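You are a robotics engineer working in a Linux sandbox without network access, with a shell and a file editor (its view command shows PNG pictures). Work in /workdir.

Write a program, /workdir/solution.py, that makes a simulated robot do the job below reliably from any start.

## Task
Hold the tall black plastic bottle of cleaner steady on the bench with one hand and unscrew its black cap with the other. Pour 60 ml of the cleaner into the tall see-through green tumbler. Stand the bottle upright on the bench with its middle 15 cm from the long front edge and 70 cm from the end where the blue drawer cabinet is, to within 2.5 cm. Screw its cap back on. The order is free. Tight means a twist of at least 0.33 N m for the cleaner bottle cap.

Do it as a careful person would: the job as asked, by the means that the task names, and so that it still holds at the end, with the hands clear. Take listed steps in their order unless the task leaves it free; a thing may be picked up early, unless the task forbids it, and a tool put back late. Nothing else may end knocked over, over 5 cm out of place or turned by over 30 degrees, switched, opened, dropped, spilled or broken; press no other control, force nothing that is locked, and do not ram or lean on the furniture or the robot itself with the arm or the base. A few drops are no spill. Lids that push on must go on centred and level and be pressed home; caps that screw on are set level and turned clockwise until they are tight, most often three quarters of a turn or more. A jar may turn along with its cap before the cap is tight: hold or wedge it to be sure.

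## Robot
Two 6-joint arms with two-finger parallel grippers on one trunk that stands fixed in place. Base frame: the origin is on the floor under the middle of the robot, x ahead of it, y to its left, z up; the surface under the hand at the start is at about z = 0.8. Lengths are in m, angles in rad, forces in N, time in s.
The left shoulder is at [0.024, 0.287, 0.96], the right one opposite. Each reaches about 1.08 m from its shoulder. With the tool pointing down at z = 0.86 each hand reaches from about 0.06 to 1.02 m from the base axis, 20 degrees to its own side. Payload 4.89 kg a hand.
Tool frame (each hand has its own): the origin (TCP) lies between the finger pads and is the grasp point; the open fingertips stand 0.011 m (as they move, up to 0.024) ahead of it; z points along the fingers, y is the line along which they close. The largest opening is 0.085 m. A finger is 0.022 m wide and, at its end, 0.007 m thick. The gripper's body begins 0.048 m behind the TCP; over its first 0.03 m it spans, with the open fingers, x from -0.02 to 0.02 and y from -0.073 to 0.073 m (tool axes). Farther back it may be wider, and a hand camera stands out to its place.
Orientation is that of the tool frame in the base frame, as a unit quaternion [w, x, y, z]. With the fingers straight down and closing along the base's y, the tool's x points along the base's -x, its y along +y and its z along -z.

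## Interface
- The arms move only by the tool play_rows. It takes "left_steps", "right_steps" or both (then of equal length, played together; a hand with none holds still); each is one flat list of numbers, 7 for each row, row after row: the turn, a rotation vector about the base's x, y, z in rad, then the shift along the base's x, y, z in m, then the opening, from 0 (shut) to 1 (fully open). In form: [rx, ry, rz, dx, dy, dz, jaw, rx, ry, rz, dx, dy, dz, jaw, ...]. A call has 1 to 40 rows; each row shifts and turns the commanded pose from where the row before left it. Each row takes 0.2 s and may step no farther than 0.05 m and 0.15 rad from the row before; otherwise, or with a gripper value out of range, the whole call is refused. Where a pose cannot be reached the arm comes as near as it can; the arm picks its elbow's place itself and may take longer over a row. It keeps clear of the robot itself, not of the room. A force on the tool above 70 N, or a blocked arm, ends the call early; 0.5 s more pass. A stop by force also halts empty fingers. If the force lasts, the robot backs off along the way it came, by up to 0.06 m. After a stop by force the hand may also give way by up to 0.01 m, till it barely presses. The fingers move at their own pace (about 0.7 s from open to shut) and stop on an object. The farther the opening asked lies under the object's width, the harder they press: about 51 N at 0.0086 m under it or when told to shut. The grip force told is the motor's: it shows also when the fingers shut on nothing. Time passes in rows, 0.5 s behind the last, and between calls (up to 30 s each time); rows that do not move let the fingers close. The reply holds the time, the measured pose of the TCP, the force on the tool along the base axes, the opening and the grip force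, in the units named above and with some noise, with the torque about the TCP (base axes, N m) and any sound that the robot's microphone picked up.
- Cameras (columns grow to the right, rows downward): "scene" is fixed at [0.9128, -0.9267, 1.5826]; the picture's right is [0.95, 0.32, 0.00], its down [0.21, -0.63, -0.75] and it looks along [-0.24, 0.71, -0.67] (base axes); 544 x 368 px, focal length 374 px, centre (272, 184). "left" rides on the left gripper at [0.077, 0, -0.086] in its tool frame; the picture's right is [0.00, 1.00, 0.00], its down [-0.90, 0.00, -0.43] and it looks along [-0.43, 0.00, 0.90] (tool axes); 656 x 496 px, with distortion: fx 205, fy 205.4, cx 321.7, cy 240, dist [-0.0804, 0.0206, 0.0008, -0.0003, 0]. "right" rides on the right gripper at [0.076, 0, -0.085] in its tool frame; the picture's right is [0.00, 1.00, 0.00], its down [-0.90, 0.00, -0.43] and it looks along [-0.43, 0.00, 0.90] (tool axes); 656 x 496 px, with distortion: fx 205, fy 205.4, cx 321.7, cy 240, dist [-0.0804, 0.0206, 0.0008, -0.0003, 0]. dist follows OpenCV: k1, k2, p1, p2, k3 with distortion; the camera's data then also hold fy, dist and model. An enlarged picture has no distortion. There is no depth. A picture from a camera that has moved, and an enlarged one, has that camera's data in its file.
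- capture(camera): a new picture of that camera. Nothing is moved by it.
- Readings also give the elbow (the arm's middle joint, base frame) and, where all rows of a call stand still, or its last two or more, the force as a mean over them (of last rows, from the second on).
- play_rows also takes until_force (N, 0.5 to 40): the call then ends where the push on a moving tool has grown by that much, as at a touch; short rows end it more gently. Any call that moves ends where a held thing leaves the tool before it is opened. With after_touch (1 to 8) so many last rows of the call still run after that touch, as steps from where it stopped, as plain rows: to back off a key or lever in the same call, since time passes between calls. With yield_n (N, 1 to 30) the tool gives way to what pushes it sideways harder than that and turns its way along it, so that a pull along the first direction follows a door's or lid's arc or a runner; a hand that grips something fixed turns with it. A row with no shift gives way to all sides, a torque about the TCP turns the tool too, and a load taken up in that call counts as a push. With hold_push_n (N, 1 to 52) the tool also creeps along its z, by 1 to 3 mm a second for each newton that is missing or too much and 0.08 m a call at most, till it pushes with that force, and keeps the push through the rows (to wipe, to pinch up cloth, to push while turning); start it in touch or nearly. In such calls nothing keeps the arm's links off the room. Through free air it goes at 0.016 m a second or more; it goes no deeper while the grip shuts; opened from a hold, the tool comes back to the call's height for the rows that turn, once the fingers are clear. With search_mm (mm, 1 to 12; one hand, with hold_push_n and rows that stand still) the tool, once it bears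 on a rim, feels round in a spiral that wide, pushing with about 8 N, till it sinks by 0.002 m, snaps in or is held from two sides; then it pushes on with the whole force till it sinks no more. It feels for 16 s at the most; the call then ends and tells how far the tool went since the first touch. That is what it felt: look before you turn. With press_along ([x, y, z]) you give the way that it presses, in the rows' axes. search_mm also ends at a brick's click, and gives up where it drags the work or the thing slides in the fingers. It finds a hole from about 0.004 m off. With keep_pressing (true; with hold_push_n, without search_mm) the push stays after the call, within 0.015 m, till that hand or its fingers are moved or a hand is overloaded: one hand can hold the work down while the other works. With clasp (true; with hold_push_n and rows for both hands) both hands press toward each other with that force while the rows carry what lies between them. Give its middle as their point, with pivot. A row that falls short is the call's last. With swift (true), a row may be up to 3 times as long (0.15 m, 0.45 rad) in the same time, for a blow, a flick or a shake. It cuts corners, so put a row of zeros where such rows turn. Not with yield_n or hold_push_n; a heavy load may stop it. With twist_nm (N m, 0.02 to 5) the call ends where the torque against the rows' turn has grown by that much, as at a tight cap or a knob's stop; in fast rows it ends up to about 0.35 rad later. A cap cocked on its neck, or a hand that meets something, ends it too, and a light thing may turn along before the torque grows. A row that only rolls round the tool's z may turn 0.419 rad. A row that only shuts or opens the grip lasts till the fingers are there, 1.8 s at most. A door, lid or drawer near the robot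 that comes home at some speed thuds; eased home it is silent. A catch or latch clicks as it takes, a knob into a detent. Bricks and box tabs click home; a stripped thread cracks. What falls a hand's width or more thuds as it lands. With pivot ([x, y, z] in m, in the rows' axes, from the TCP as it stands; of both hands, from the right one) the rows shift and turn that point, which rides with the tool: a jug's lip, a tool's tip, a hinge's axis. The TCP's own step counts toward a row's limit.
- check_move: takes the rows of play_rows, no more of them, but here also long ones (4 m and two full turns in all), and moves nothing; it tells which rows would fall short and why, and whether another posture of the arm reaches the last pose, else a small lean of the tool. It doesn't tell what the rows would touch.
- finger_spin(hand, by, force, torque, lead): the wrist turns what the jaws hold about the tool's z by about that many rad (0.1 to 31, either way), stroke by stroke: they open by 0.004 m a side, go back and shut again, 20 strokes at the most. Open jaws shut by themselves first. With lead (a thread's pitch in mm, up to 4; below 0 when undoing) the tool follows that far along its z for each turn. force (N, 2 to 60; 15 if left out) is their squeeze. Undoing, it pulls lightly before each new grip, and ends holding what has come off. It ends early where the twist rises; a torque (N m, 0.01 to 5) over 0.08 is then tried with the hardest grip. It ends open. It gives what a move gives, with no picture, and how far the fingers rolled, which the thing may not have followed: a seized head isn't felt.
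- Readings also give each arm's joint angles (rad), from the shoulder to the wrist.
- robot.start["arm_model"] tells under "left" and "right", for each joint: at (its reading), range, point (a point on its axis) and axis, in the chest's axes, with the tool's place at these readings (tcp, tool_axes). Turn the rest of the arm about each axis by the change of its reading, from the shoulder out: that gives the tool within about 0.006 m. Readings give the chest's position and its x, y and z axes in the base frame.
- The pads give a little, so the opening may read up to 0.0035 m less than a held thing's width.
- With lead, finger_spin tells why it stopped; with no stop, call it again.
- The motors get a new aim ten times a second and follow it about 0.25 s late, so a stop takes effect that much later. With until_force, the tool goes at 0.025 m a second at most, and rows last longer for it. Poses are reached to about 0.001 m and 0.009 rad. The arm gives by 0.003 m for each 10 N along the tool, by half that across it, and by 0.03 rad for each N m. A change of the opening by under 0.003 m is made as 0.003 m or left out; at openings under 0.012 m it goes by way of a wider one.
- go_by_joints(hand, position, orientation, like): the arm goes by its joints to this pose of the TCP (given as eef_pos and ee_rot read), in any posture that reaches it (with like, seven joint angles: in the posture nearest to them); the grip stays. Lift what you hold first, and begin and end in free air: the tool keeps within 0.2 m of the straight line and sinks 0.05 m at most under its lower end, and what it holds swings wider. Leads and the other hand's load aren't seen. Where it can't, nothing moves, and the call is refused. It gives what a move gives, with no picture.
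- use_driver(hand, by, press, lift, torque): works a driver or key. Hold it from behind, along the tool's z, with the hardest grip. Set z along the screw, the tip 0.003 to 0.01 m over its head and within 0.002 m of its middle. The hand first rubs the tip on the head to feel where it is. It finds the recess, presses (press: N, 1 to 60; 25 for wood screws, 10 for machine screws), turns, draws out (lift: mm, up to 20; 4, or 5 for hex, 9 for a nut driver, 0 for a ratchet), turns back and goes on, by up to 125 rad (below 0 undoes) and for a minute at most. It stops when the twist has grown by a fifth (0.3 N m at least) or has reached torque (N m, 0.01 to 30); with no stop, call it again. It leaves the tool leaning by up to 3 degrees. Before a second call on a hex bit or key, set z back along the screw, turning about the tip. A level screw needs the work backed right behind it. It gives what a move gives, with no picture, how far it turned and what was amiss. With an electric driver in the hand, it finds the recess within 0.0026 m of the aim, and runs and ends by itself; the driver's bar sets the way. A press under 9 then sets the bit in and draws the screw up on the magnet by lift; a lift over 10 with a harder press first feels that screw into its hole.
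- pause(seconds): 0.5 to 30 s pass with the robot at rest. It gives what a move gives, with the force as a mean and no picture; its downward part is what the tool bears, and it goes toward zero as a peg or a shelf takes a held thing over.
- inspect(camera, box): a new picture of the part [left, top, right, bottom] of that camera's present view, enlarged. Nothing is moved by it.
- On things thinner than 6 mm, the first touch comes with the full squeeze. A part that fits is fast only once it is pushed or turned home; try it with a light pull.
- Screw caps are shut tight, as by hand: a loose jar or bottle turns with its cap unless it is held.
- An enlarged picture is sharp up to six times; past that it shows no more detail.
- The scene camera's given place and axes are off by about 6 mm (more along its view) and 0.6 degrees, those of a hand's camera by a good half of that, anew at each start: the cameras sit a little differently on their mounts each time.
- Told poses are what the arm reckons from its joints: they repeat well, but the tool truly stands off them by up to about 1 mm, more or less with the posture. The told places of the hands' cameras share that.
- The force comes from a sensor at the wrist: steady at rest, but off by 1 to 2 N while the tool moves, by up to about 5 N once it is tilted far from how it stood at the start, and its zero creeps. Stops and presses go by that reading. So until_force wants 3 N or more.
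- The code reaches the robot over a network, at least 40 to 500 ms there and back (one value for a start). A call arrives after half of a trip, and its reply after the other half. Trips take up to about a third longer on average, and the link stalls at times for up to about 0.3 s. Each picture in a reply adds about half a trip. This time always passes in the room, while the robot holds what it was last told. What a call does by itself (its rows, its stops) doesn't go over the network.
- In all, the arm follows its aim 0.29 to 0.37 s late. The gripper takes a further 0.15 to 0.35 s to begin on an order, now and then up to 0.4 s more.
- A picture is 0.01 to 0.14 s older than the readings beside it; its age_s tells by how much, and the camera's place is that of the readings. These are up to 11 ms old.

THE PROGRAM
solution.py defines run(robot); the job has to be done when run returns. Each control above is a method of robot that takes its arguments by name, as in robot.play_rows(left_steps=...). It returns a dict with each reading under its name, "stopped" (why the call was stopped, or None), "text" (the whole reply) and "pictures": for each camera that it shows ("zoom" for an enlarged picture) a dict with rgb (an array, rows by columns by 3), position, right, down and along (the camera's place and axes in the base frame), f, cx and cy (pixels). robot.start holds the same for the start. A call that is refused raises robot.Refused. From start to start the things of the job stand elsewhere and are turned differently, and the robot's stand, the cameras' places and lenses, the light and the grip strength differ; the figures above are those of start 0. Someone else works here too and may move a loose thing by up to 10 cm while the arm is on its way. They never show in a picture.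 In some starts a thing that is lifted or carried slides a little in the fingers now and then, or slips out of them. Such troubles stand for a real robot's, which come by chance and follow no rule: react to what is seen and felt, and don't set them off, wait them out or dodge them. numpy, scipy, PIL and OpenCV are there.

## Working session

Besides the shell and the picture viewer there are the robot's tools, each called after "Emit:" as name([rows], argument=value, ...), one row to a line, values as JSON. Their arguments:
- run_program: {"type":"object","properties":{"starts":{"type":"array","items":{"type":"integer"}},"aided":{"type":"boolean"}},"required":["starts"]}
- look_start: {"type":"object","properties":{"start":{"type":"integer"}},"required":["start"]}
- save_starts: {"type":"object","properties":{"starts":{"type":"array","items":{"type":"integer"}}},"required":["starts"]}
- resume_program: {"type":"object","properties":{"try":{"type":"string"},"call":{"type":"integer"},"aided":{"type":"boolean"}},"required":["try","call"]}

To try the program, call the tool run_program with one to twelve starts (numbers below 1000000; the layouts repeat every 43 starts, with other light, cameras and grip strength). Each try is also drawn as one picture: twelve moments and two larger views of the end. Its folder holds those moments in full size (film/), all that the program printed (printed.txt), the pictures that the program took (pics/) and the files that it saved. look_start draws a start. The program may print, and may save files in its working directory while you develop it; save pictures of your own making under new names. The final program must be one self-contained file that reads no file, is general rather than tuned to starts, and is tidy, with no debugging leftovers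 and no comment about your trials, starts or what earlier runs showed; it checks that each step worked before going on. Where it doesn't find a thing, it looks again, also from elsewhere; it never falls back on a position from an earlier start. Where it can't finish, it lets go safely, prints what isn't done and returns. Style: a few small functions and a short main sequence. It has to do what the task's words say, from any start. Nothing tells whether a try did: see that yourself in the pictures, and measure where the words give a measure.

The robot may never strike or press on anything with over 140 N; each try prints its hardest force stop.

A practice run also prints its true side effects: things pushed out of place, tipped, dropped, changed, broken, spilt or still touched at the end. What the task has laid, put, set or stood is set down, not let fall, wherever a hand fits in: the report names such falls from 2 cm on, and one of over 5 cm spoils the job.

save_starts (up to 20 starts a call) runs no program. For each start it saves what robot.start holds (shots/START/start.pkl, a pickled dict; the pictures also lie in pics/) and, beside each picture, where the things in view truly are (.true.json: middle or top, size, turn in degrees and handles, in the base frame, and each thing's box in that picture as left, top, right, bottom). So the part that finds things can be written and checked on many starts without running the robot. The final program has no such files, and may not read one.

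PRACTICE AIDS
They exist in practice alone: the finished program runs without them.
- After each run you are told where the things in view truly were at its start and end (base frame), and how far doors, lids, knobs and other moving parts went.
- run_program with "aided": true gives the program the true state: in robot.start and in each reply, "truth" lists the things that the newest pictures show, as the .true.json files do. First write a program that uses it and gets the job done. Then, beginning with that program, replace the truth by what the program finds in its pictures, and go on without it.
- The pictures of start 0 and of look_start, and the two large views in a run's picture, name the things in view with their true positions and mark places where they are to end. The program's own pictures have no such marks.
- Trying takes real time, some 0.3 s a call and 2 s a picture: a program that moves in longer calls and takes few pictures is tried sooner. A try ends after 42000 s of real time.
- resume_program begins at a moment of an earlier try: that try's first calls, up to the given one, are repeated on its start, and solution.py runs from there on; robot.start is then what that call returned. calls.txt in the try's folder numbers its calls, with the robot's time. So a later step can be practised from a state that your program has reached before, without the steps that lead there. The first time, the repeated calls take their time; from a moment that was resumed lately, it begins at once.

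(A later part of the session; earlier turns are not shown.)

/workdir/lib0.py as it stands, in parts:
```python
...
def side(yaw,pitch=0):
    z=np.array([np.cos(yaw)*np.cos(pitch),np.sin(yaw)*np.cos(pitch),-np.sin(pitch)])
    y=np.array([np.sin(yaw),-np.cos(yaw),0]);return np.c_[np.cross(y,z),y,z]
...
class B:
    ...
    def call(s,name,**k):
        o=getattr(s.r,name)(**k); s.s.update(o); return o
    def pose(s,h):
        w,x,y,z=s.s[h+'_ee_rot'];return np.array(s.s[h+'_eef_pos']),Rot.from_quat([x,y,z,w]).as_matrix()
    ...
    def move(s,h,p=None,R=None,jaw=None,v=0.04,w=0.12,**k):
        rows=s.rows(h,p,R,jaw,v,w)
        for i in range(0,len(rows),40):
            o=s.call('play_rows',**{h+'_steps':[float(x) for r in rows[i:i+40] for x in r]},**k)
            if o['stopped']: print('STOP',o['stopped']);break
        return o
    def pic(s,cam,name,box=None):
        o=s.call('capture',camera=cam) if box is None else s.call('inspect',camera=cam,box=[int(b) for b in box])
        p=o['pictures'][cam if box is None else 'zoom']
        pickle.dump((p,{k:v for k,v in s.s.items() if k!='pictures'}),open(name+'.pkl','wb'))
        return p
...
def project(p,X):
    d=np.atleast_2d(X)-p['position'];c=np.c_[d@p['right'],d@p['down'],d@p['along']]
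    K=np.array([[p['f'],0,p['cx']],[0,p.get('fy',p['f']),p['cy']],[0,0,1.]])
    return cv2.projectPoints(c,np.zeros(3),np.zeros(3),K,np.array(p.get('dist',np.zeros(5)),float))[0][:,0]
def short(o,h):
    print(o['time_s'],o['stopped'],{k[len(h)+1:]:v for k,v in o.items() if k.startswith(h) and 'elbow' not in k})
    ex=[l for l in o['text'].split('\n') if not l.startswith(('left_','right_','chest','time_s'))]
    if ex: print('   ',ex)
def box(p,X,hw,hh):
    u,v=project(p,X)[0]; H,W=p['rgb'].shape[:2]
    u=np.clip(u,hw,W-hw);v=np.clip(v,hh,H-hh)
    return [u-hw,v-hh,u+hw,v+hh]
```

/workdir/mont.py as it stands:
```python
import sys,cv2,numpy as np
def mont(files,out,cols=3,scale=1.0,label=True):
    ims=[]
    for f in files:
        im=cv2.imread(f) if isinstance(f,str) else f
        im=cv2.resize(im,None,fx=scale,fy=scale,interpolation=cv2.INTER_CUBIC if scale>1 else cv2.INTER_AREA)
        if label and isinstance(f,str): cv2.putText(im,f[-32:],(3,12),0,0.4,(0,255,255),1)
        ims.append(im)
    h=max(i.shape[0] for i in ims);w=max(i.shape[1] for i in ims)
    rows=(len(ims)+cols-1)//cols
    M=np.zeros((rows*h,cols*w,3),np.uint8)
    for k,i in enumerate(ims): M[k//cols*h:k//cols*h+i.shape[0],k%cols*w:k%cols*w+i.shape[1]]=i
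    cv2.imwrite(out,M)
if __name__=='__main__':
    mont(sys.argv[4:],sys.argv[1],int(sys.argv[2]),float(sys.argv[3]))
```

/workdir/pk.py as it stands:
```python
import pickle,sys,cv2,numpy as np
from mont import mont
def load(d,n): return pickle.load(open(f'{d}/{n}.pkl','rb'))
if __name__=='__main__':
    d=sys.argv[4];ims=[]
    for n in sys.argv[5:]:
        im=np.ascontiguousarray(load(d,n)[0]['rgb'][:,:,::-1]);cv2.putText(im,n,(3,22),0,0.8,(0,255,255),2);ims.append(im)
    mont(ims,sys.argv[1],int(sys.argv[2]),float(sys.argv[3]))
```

View /workdir/v/a.png

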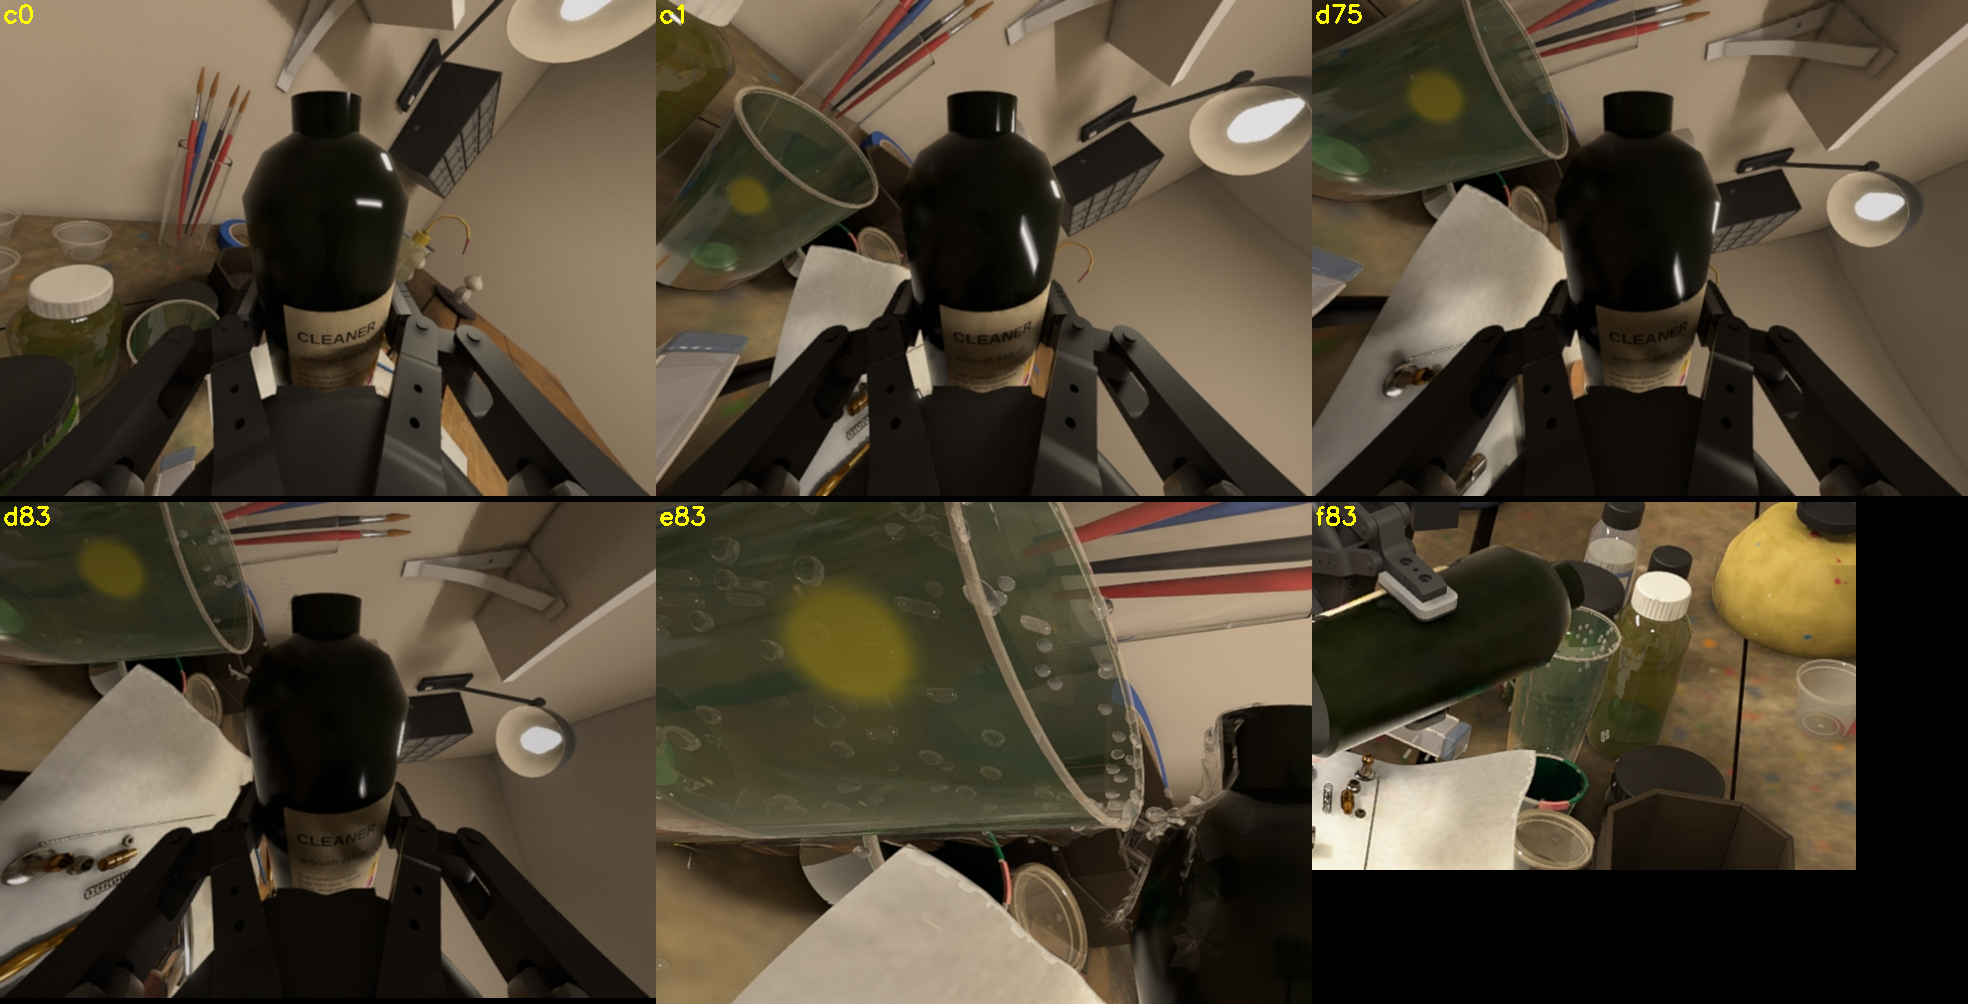

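```bash
cd /workdir; python3 pk.py v/a.png 3 1 runs/008_start0 e76 e78 e79 e80 e81 e82;  python3 pk.py v/b.png 2 1.5 runs/008_start0 e83 d83 g0 g1
```

```text
(no output)
```

View /workdir/v/a.png

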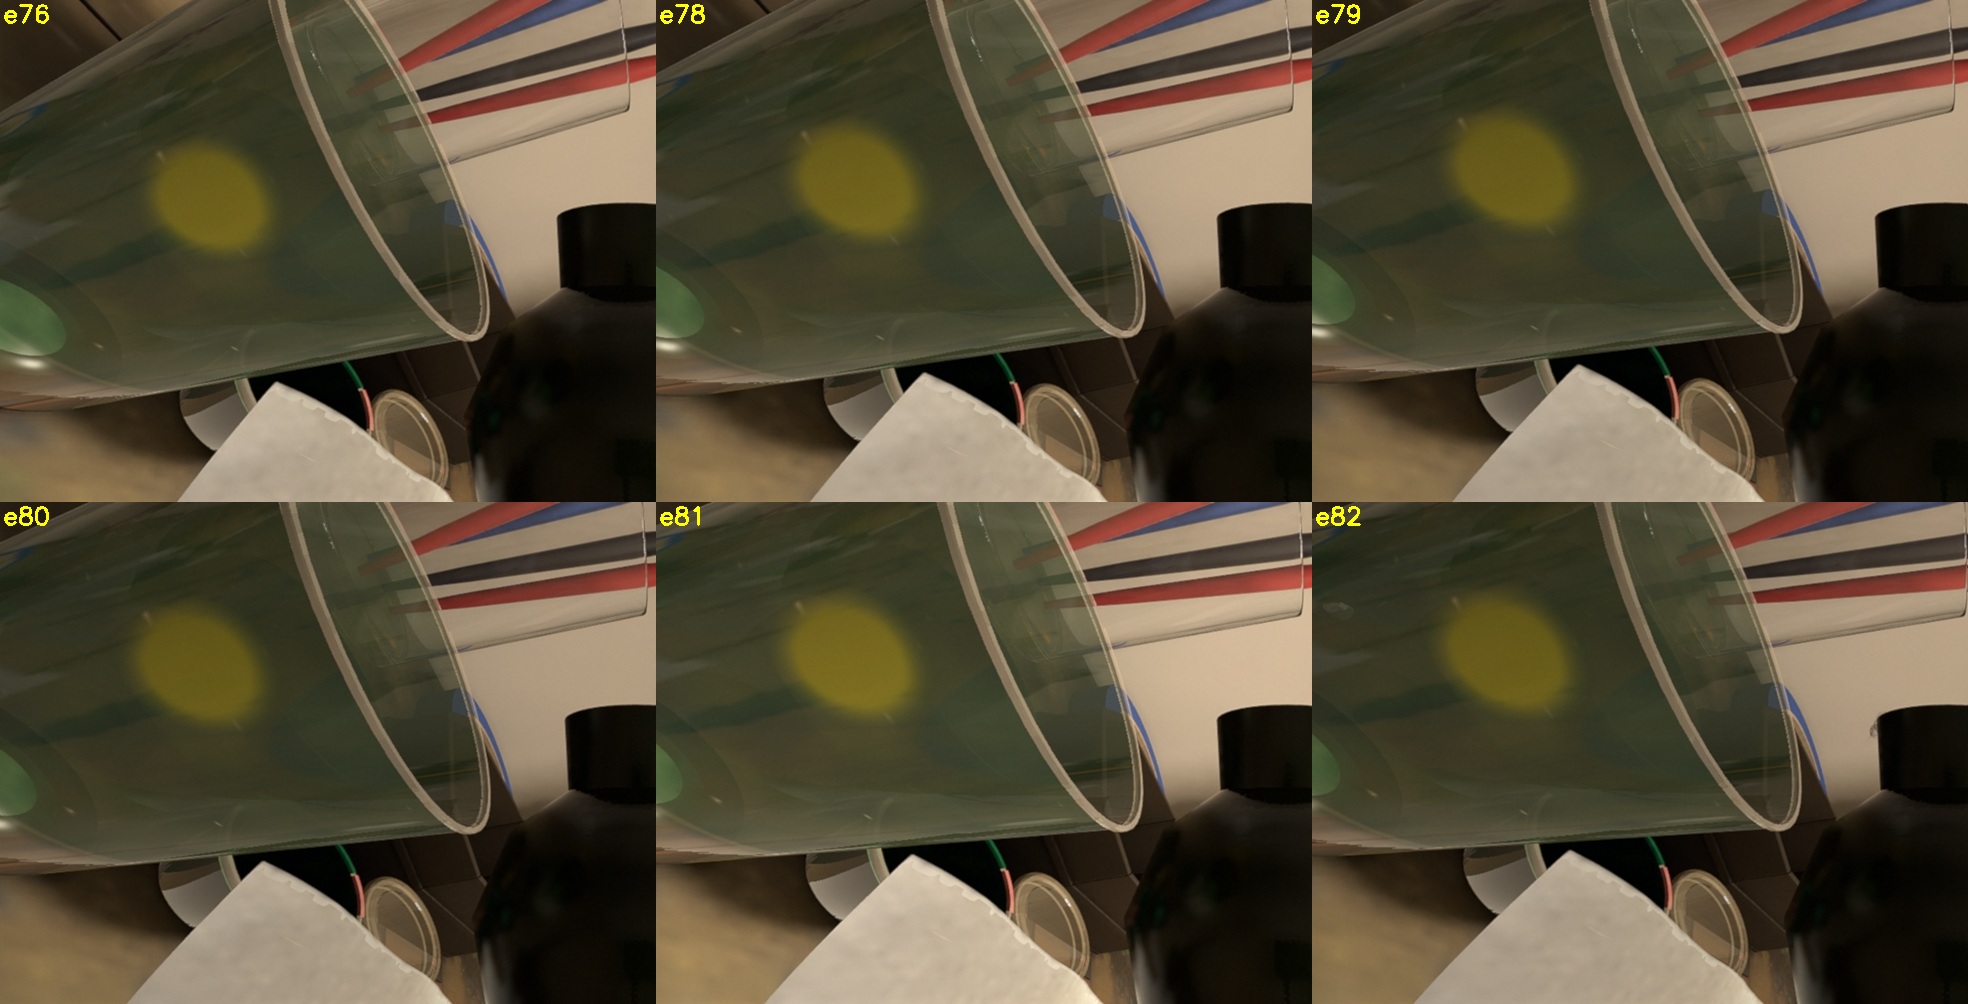

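View /workdir/v/b.png

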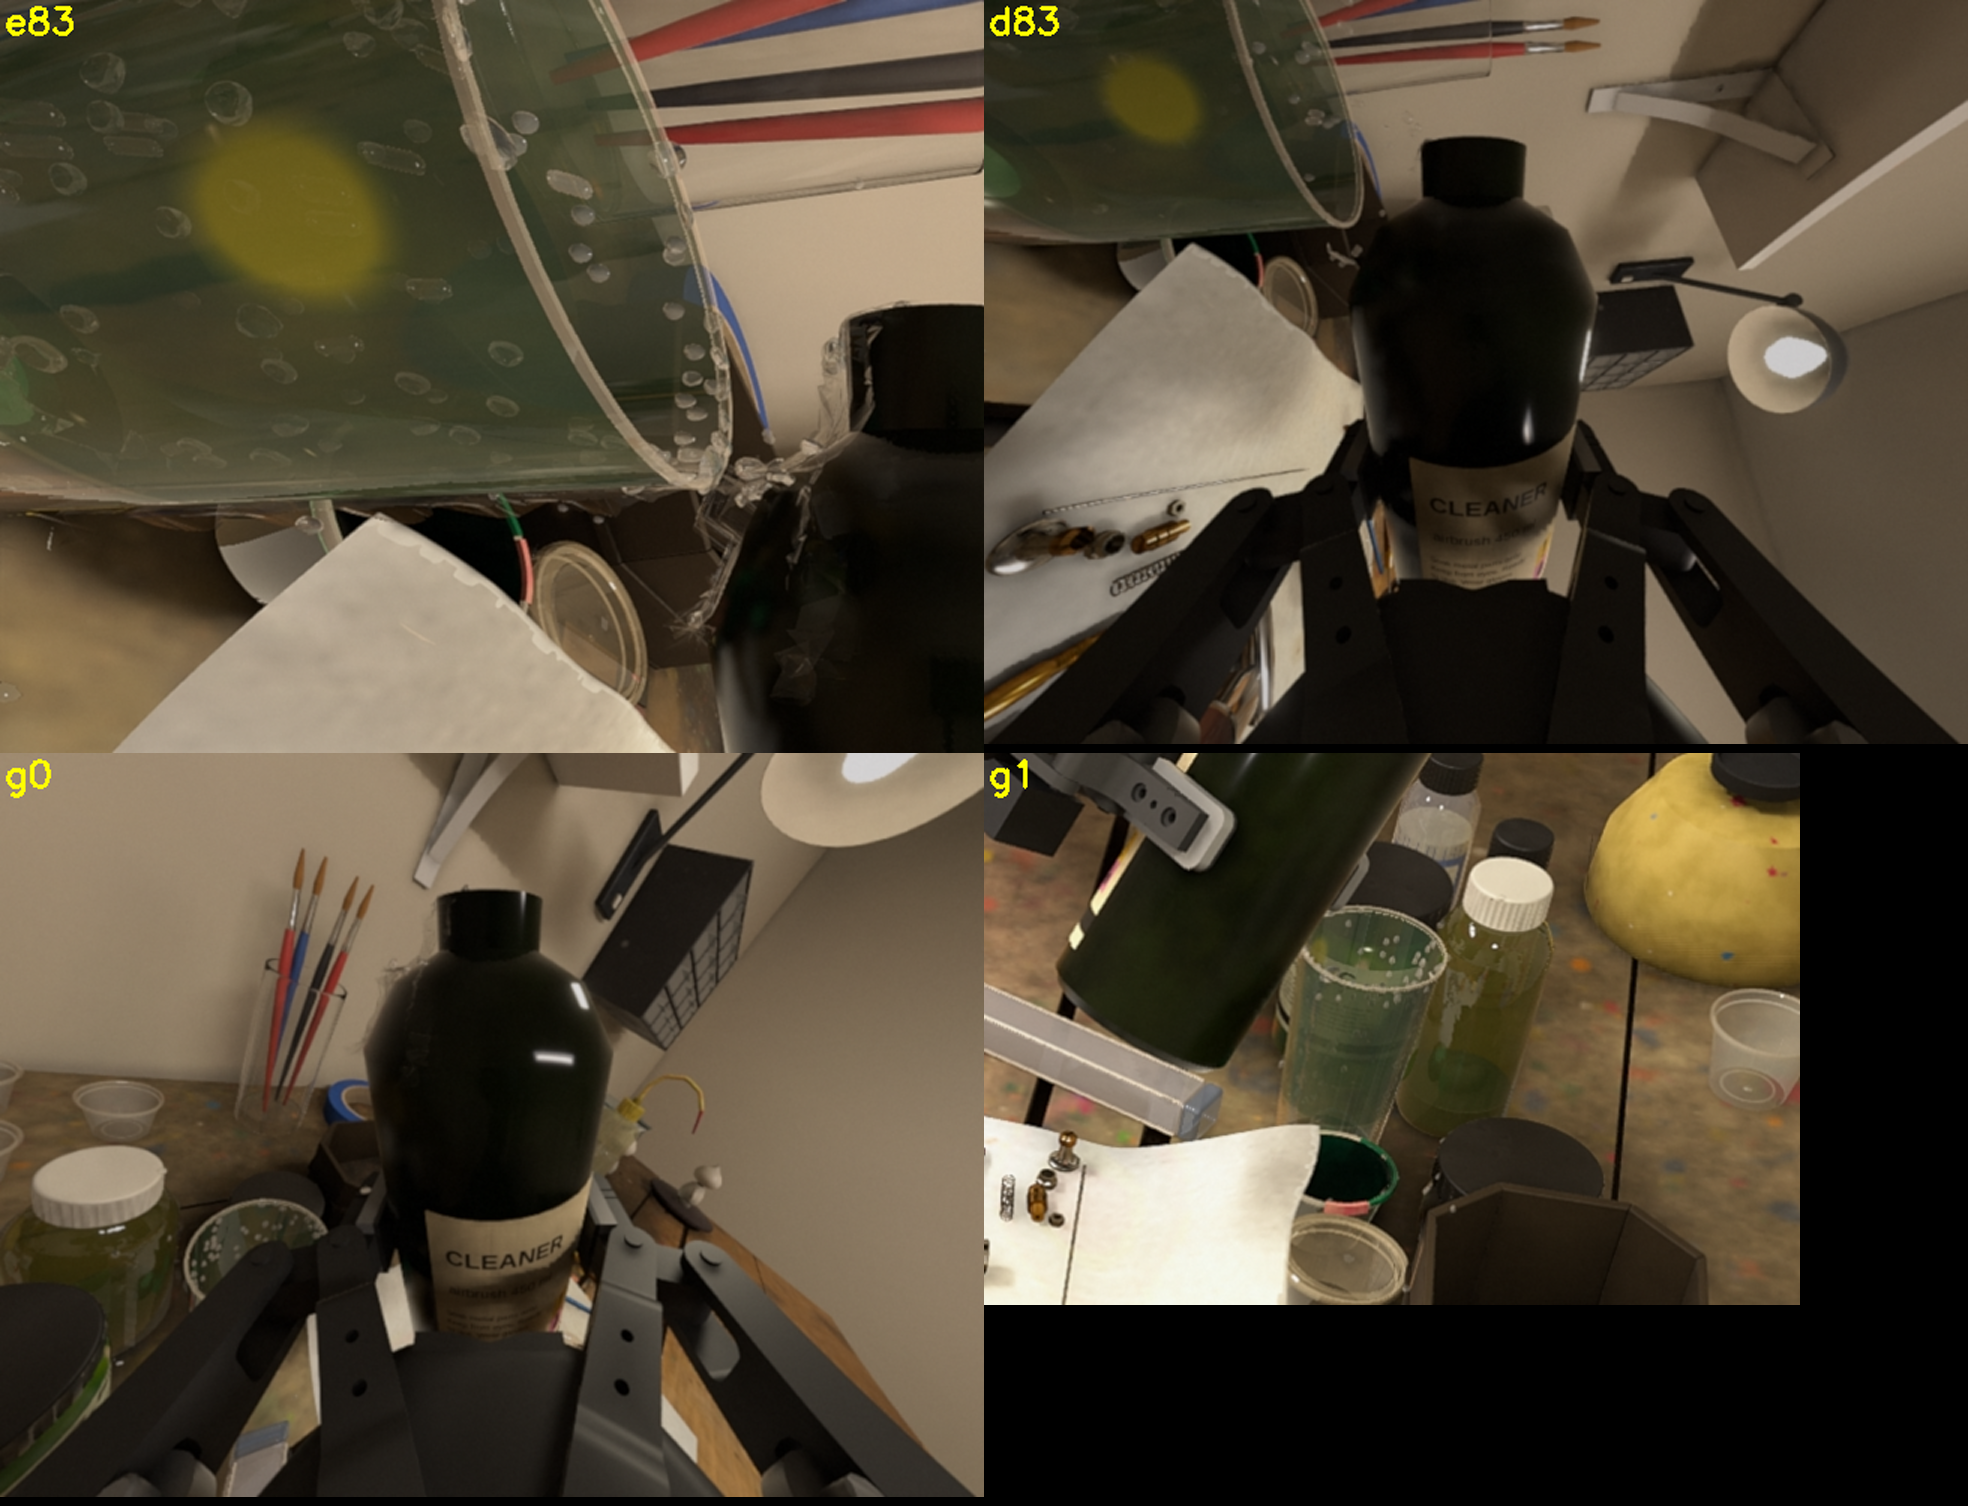

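```bash
cd /workdir; python3 - <<'E'
from pk import load
for t in range(71,84):
    s=load('runs/008_start0',f'e{t}')[1];print(s['time_s'],s['left_mean force'],s['right_mean force'])
E
cat > e4.py <<'E'
LIP=np.array([0.093,-0.013,0])
def pose_for(tu,yaw,th,h,back=0.0):
    R0=side(yaw);R=R0@Rot.from_rotvec([0,0,-np.radians(th)]).as_matrix()
    lip=np.array([tu[0],tu[1],0.892+h])+back*R0[:,1]
    return lip-R@LIP,R
def step(a,c): return [*Rot.from_matrix(c[1]@a[1].T).as_rotvec(),*(c[0]-a[0]),0.0]
def run(robot):
    b=B(robot); b.jaw['left']=0.0; b.jaw['right']=0.0
    tu=np.array([0.947,0.118,0.846]);yaw=-0.8
    p,R=b.pose('left')
    b.move('left',[p[0],p[1],1.0],v=0.02)
    b.move('left',*pose_for(tu,yaw,30,0.14),v=0.02,w=0.05)
    b.move('left',*pose_for(tu,yaw,60,0.06),v=0.01,w=0.03)
    a=pose_for(tu,yaw,78,0.028)
    o=b.move('left',*a,v=0.01,w=0.02)
    b.call('pause',seconds=1)
    p=b.pic('left','c2')
    c=pose_for(tu,yaw,86,0.024)
    o=b.call('play_rows',left_steps=step(a,c));short(o,'left')
    for i in range(12):
        b.pic('left',f'd{i}',[0,0,400,300]);print(b.s['time_s'],b.s['left_ft_force'])
        o=b.call('pause',seconds=0.5);print(o['time_s'],o['left_mean force'])
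    o=b.call('play_rows',left_steps=step(c,a));short(o,'left')
    b.pic('left',f'e0',[0,0,400,300])
    b.move('left',*pose_for(tu,yaw,60,0.06),v=0.01,w=0.06)
    b.pic('left','g0')
    b.pic('left','g1',[0,60,280,300])
    b.move('left',*pose_for(tu,yaw,30,0.14),v=0.02,w=0.05)
    for k,(yw,d,h) in enumerate([(-0.2,0.14,0.12),(-0.2,0.2,0.03),(-0.6,0.2,0.03)]):
        b.move('left',tu+[0,0,0.15]-d*side(yw)[:,2],side(yw))
        b.move('left',tu+[0,0,0.03+h]-d*side(yw)[:,2]+0.1*side(yw)[:,1],side(yw))
        p=b.pic('left',f'h{k}');b.pic('left',f'i{k}',box(p,tu,60,45))
    sc=b.pic('scene','c3')
    b.pic('scene',f'g2',box(sc,tu+[0,0,0.02],45,30))
E
cat lib0.py e4.py > solution.py
```

```text
98.9 [0.9, -1.46, -3.32] [-0.51, 0.44, 0.02]
105.9 [0.97, -0.98, -3.25] [-0.46, 0.42, -0.04]
112.8 [0.91, -1.8, -3.02] [-0.29, 0.42, -0.04]
119.7 [1.07, -1.28, -3.28] [-0.21, 0.48, -0.11]
126.6 [0.65, -1.24, -3.39] [-0.26, 0.54, -0.11]
133.5 [0.86, -1.52, -3.84] [-0.27, 0.5, -0.12]
140.4 [1.08, -1.23, -4.03] [-0.22, 0.53, -0.23]
147.3 [1.15, -1.47, -3.38] [-0.27, 0.5, -0.2]
154.2 [1.17, -1.47, -3.13] [-0.23, 0.49, -0.23]
161.3 [1.33, -1.52, -3.62] [-0.13, 0.48, -0.25]
168.2 [0.59, -1.46, -3.56] [-0.17, 0.55, -0.26]
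175.1 [1.36, -1.13, -3.7] [-0.22, 0.52, -0.3]
182.0 [0.86, -1.37, -3.88] [-0.23, 0.45, -0.23]
```

Emit:
resume_program(try="runs/006_start0", call=37, aided=true)

```text
start 0: the program ran to its end; ended at 133 s after 51 calls; force stops 0; side effects: cleaner bottle is still touched; cleaner bottle/cap is still touched; picture: runs/009_start0/film.png
truly, at the start (base frame, m): cleaner bottle middle [0.579, -0.015, 0.882], turned -36.0 degrees; rinse tumbler middle [0.947, 0.118, 0.846], turned -90.0 degrees; front bench strip top [0.53, -0.05, 0.8], turned -90.0 degrees; cleaner bottle cap middle [0.579, -0.015, 0.962], turned -36.0 degrees; airbrush handle middle [0.757, 0.024, 0.806], turned -6.0 degrees; air valve middle [0.786, 0.069, 0.806], turned 51.0 degrees; needle case middle [0.834, 0.144, 0.808], turned 69.0 degrees; airbrush body middle [0.806, 0.003, 0.808], turned 101.0 degrees; needle guide middle [0.829, 0.061, 0.803], turned -174.0 degrees
truly, at the end (base frame, m): cleaner bottle middle [0.726, 0.148, 0.917], turned -26.0 degrees; rinse tumbler middle [0.947, 0.118, 0.846], turned -90.0 degrees; front bench strip top [0.53, -0.05, 0.8], turned -90.0 degrees; cleaner bottle cap middle [0.513, -0.255, 1.071], turned -37.0 degrees; air valve middle [0.786, 0.069, 0.806], turned 51.0 degrees; needle case middle [0.834, 0.144, 0.808], turned 69.0 degrees; airbrush handle middle [0.757, 0.024, 0.806], turned -6.0 degrees; airbrush trigger middle [0.858, 0.082, 0.807], turned -90.0 degrees; needle spring middle [0.842, 0.053, 0.803], turned 8.0 degrees; needle cap middle [0.854, 0.068, 0.803], turned -90.0 degrees; nozzle head middle [0.853, 0.052, 0.804], turned -169.0 degrees; airbrush body middle [0.806, 0.003, 0.808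], turned 101.0 degrees; packing nut middle [0.861, 0.047, 0.802], turned -88.0 degrees; case cap middle [0.901, 0.118, 0.808], turned 69.0 degrees; airbrush needle middle [0.87, 0.019, 0.801], turned 4.0 degrees; green paint jar cap middle [0.947, 0.186, 0.872], turned -15.0 degrees
96.0 None {'eef_pos': [0.8793, 0.053, 0.9224], 'ee_rot': [0.644, 0.665, 0.246, 0.287], 'ft_force': [0.8, -1.3, -3.3], 'torque': [-0.13, -0.08, 0.16], 'width': 0.0645, 'finger_force': 49.4, 'joint angles': [0.091, 0.892, 0.0, 1.223, 0.538, -0.866, 1.499], "joints allow a turn about the tool's z of": [4.538, -1.571]}
    ["left joints allow a turn about the tool's z of: [4.538, -1.571]"]
96.0 [0.8, -1.3, -3.3]
97.4 [0.87, -1.3, -3.38]
97.4 [0.8, -1.3, -3.2]
98.9 [0.9, -1.32, -3.29]
98.9 [0.9, -1.4, -3.3]
100.3 [0.89, -1.33, -3.23]
100.3 [0.9, -1.3, -3.2]
101.8 [0.89, -1.34, -3.17]
101.8 [0.9, -1.4, -3.2]
103.2 [0.9, -1.32, -3.14]
103.2 [0.9, -1.3, -3.1]
104.7 [0.9, -1.29, -3.14]
104.7 [0.7, -1.1, -3.3]
106.1 [0.9, -1.29, -3.11]
106.1 [0.8, -1.2, -3.0]
107.6 [0.94, -1.31, -3.09]
107.6 [0.8, -1.4, -3.1]
109.0 [0.93, -1.28, -3.06]
109.0 [0.8, -1.3, -3.0]
110.5 [0.94, -1.29, -3.01]
110.5 [0.9, -1.1, -3.1]
111.9 [0.93, -1.28, -3.03]
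111.9 [0.9, -1.1, -3.0]
113.4 [0.93, -1.3, -3.01]
114.4 None {'eef_pos': [0.8795, 0.0528, 0.9138], 'ee_rot': [0.622, 0.681, 0.198, 0.332], 'ft_force': [0.9, -1.5, -2.4], 'torque': [-0.06, -0.04, 0.18], 'width': 0.0645, 'finger_force': 48.8, 'joint angles': [0.091, 0.902, 0.0, 1.229, 0.555, -0.866, 1.36], "joints allow a turn about the tool's z of": [4.363, -1.571]}
    ["left joints allow a turn about the tool's z of: [4.363, -1.571]"]
```

```bash
cd /workdir; python3 pk.py v/a.png 3 1 runs/009_start0 d0 d1 d3 d6 d11 e0;  python3 pk.py v/b.png 3 1 runs/009_start0 g0 g1 i0 i1 i2 g2
```

```text
(no output)
```

View /workdir/v/a.png

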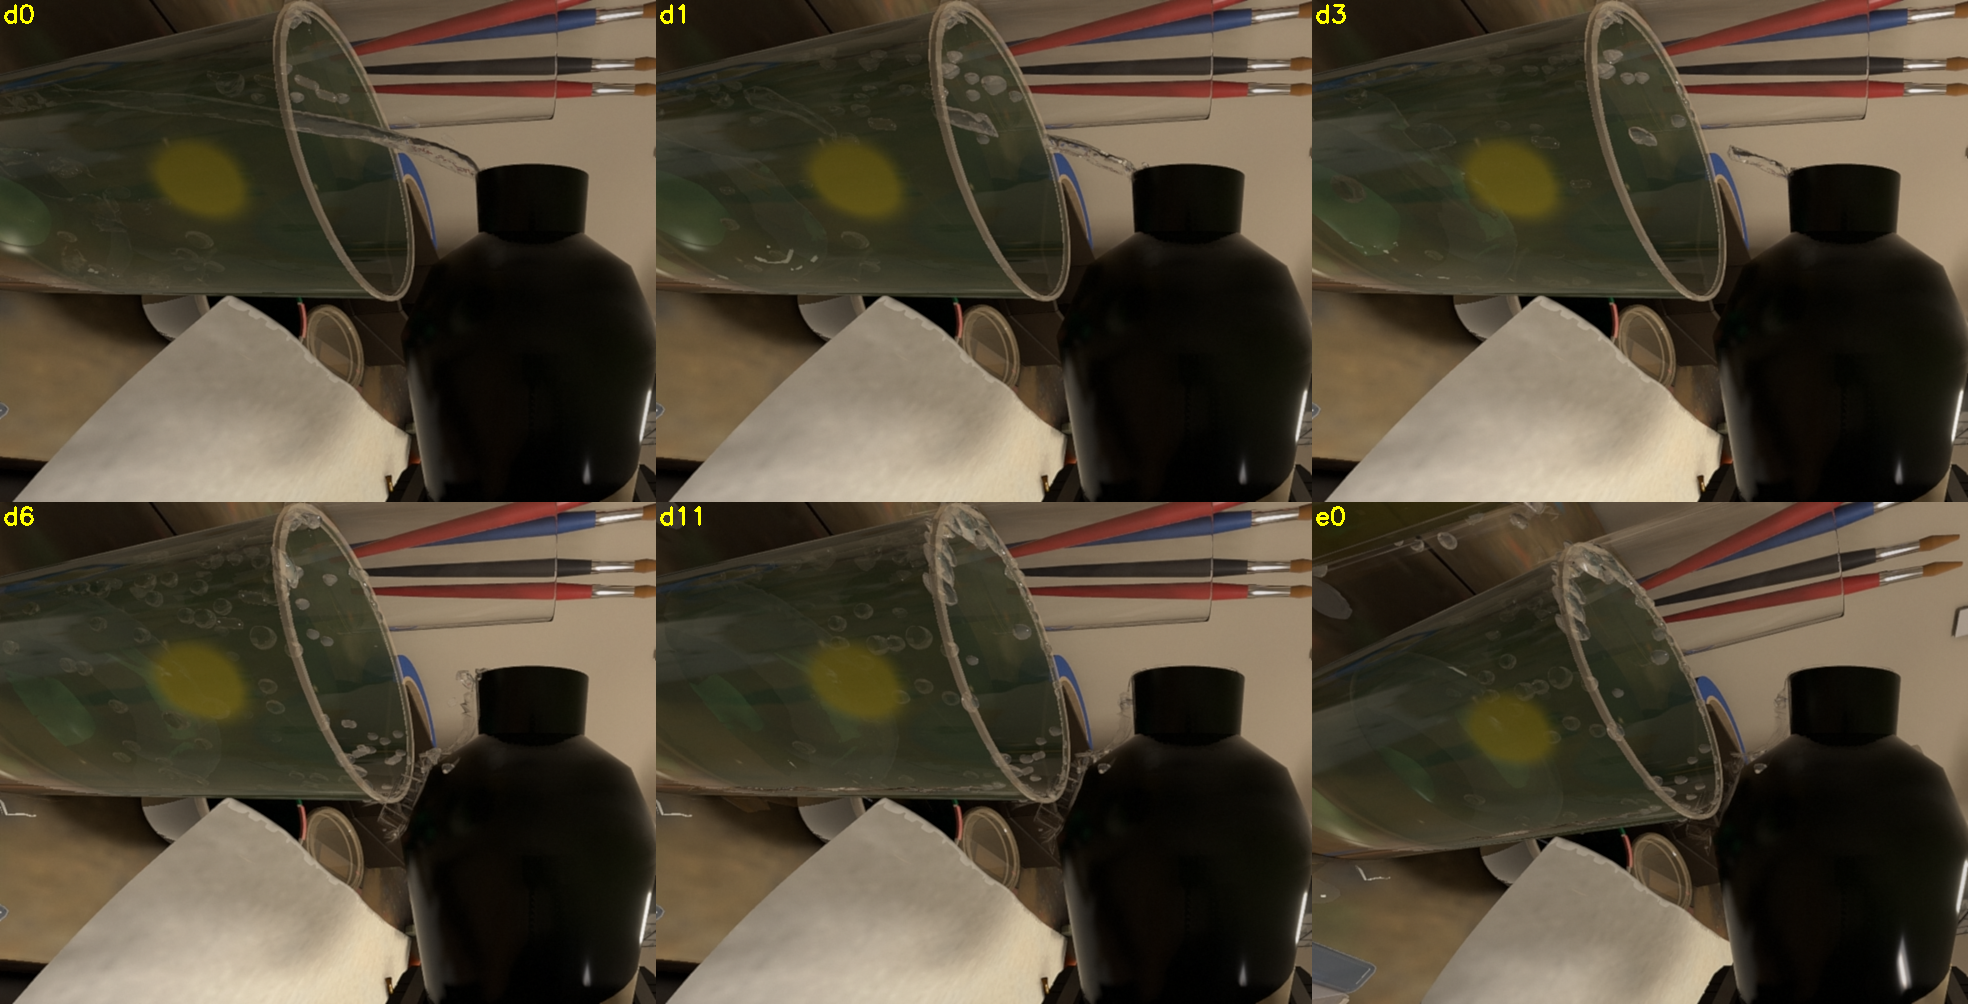

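View /workdir/v/b.png

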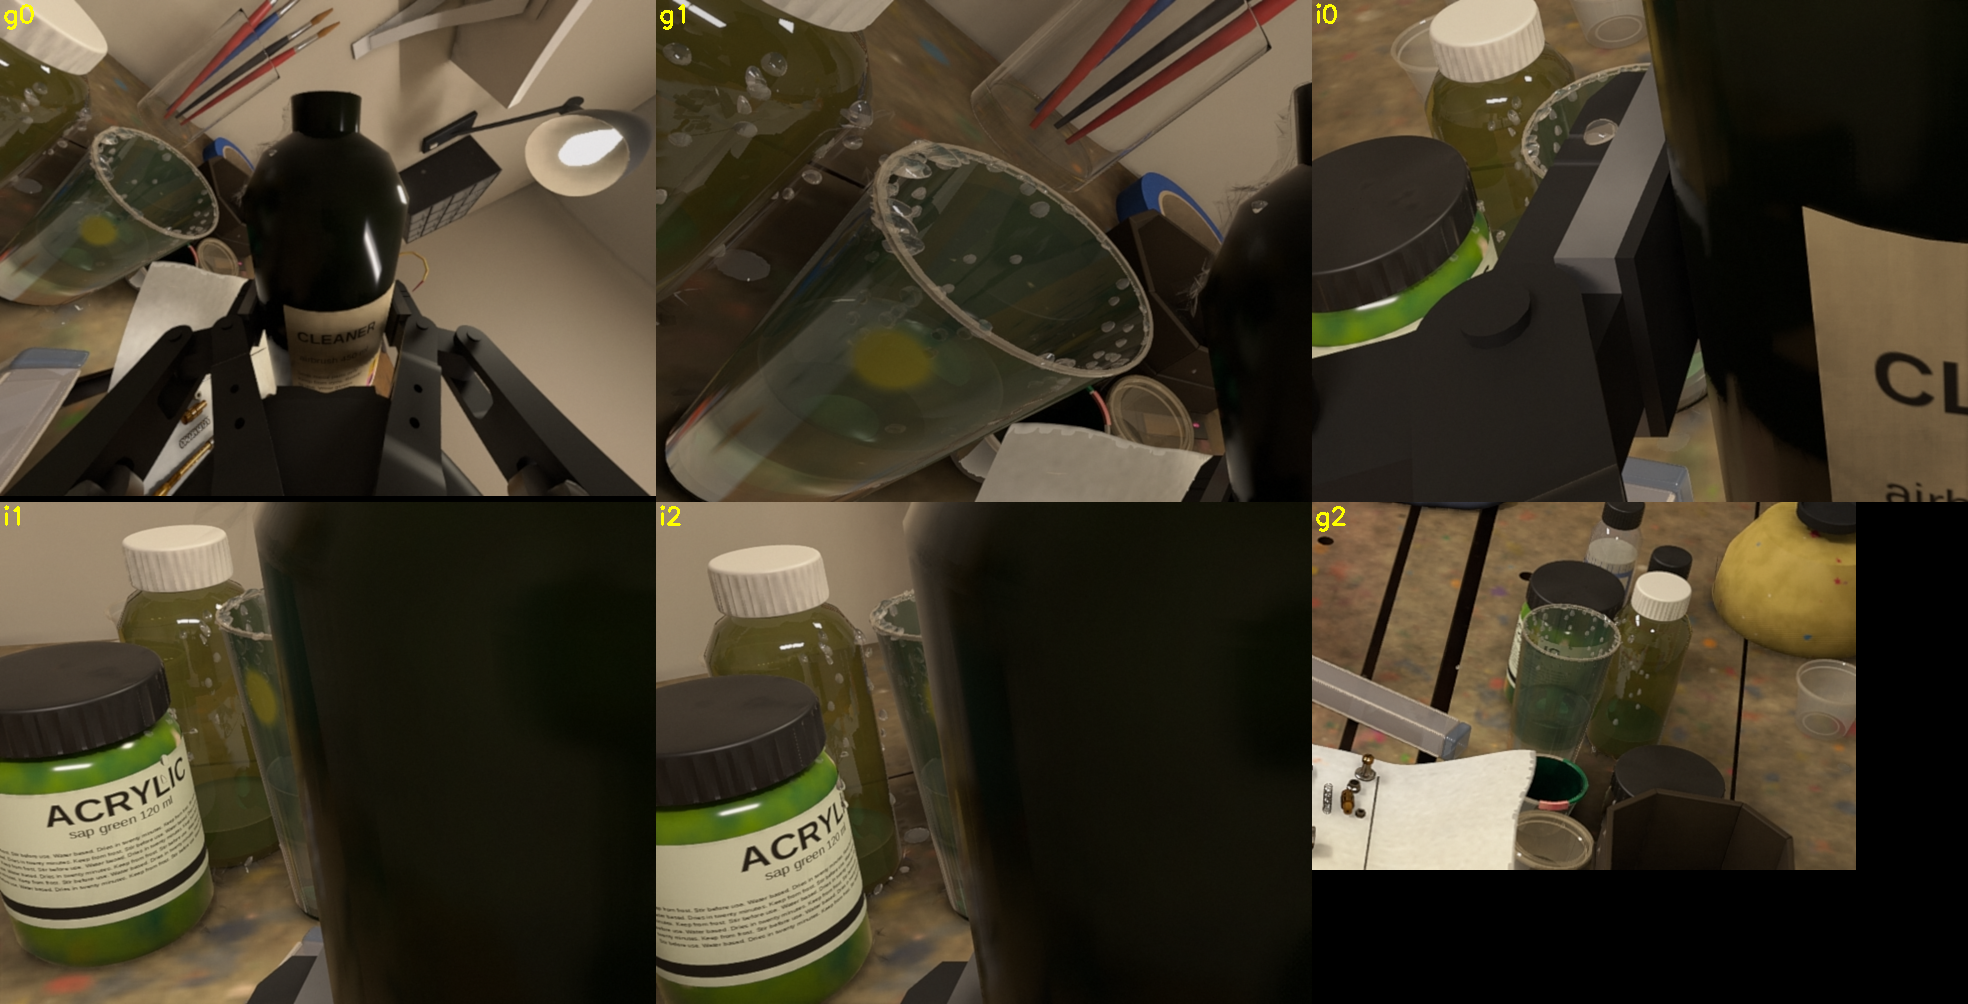

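```bash
cd /workdir; cat >> pk.py <<'E'
def rectify(p,c,top=0.91,bot=0.79,hw=0.04,res=0.0002):
    """view on the vertical plane through the axis c facing the camera"""
    d=np.array([c[0],c[1],0])-[p['position'][0],p['position'][1],0];d/=np.linalg.norm(d);r=np.array([d[1],-d[0],0])
    U,Z=np.meshgrid(np.arange(-hw,hw,res),np.arange(top,bot,-res))
    X=np.array([c[0],c[1],0])+U[...,None]*r+Z[...,None]*np.array([0,0,1.])
    from lib0 import project
    uv=project(p,X.reshape(-1,3)).reshape(U.shape+(2,)).astype(np.float32)
    return cv2.remap(p['rgb'],uv[...,0],uv[...,1],cv2.INTER_LINEAR)
E
python3 - <<'E'
from pk import *
d='runs/009_start0';c=(0.947,0.118)
ims=[]
for n in ['c2','d0','d1','d3','d6','d11','e0','g1']:
    im=rectify(load(d,n)[0],c,top=0.915,bot=0.775).astype(float)
    ims.append(np.clip((im[:,:,::-1]-25)*4,0,255).astype(np.uint8))
mont(ims,'v/a.png',4,1)
ims=[]
for a,b in [('d0','d1'),('d1','d2'),('d2','d3'),('d3','d6'),('d6','d11'),('d0','d11'),('d10','d11'),('c2','e0')]:
    A,B=[rectify(load(d,n)[0],c,top=0.915,bot=0.775).astype(float) for n in (a,b)]
    B*=np.median(A)/np.median(B)
    ims.append(np.clip(cv2.GaussianBlur(B-A,(0,0),1.5)[:,:,::-1]*10+128,0,255).astype(np.uint8))
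mont(ims,'v/b.png',4,1)
E
```

```text
(no output)
```

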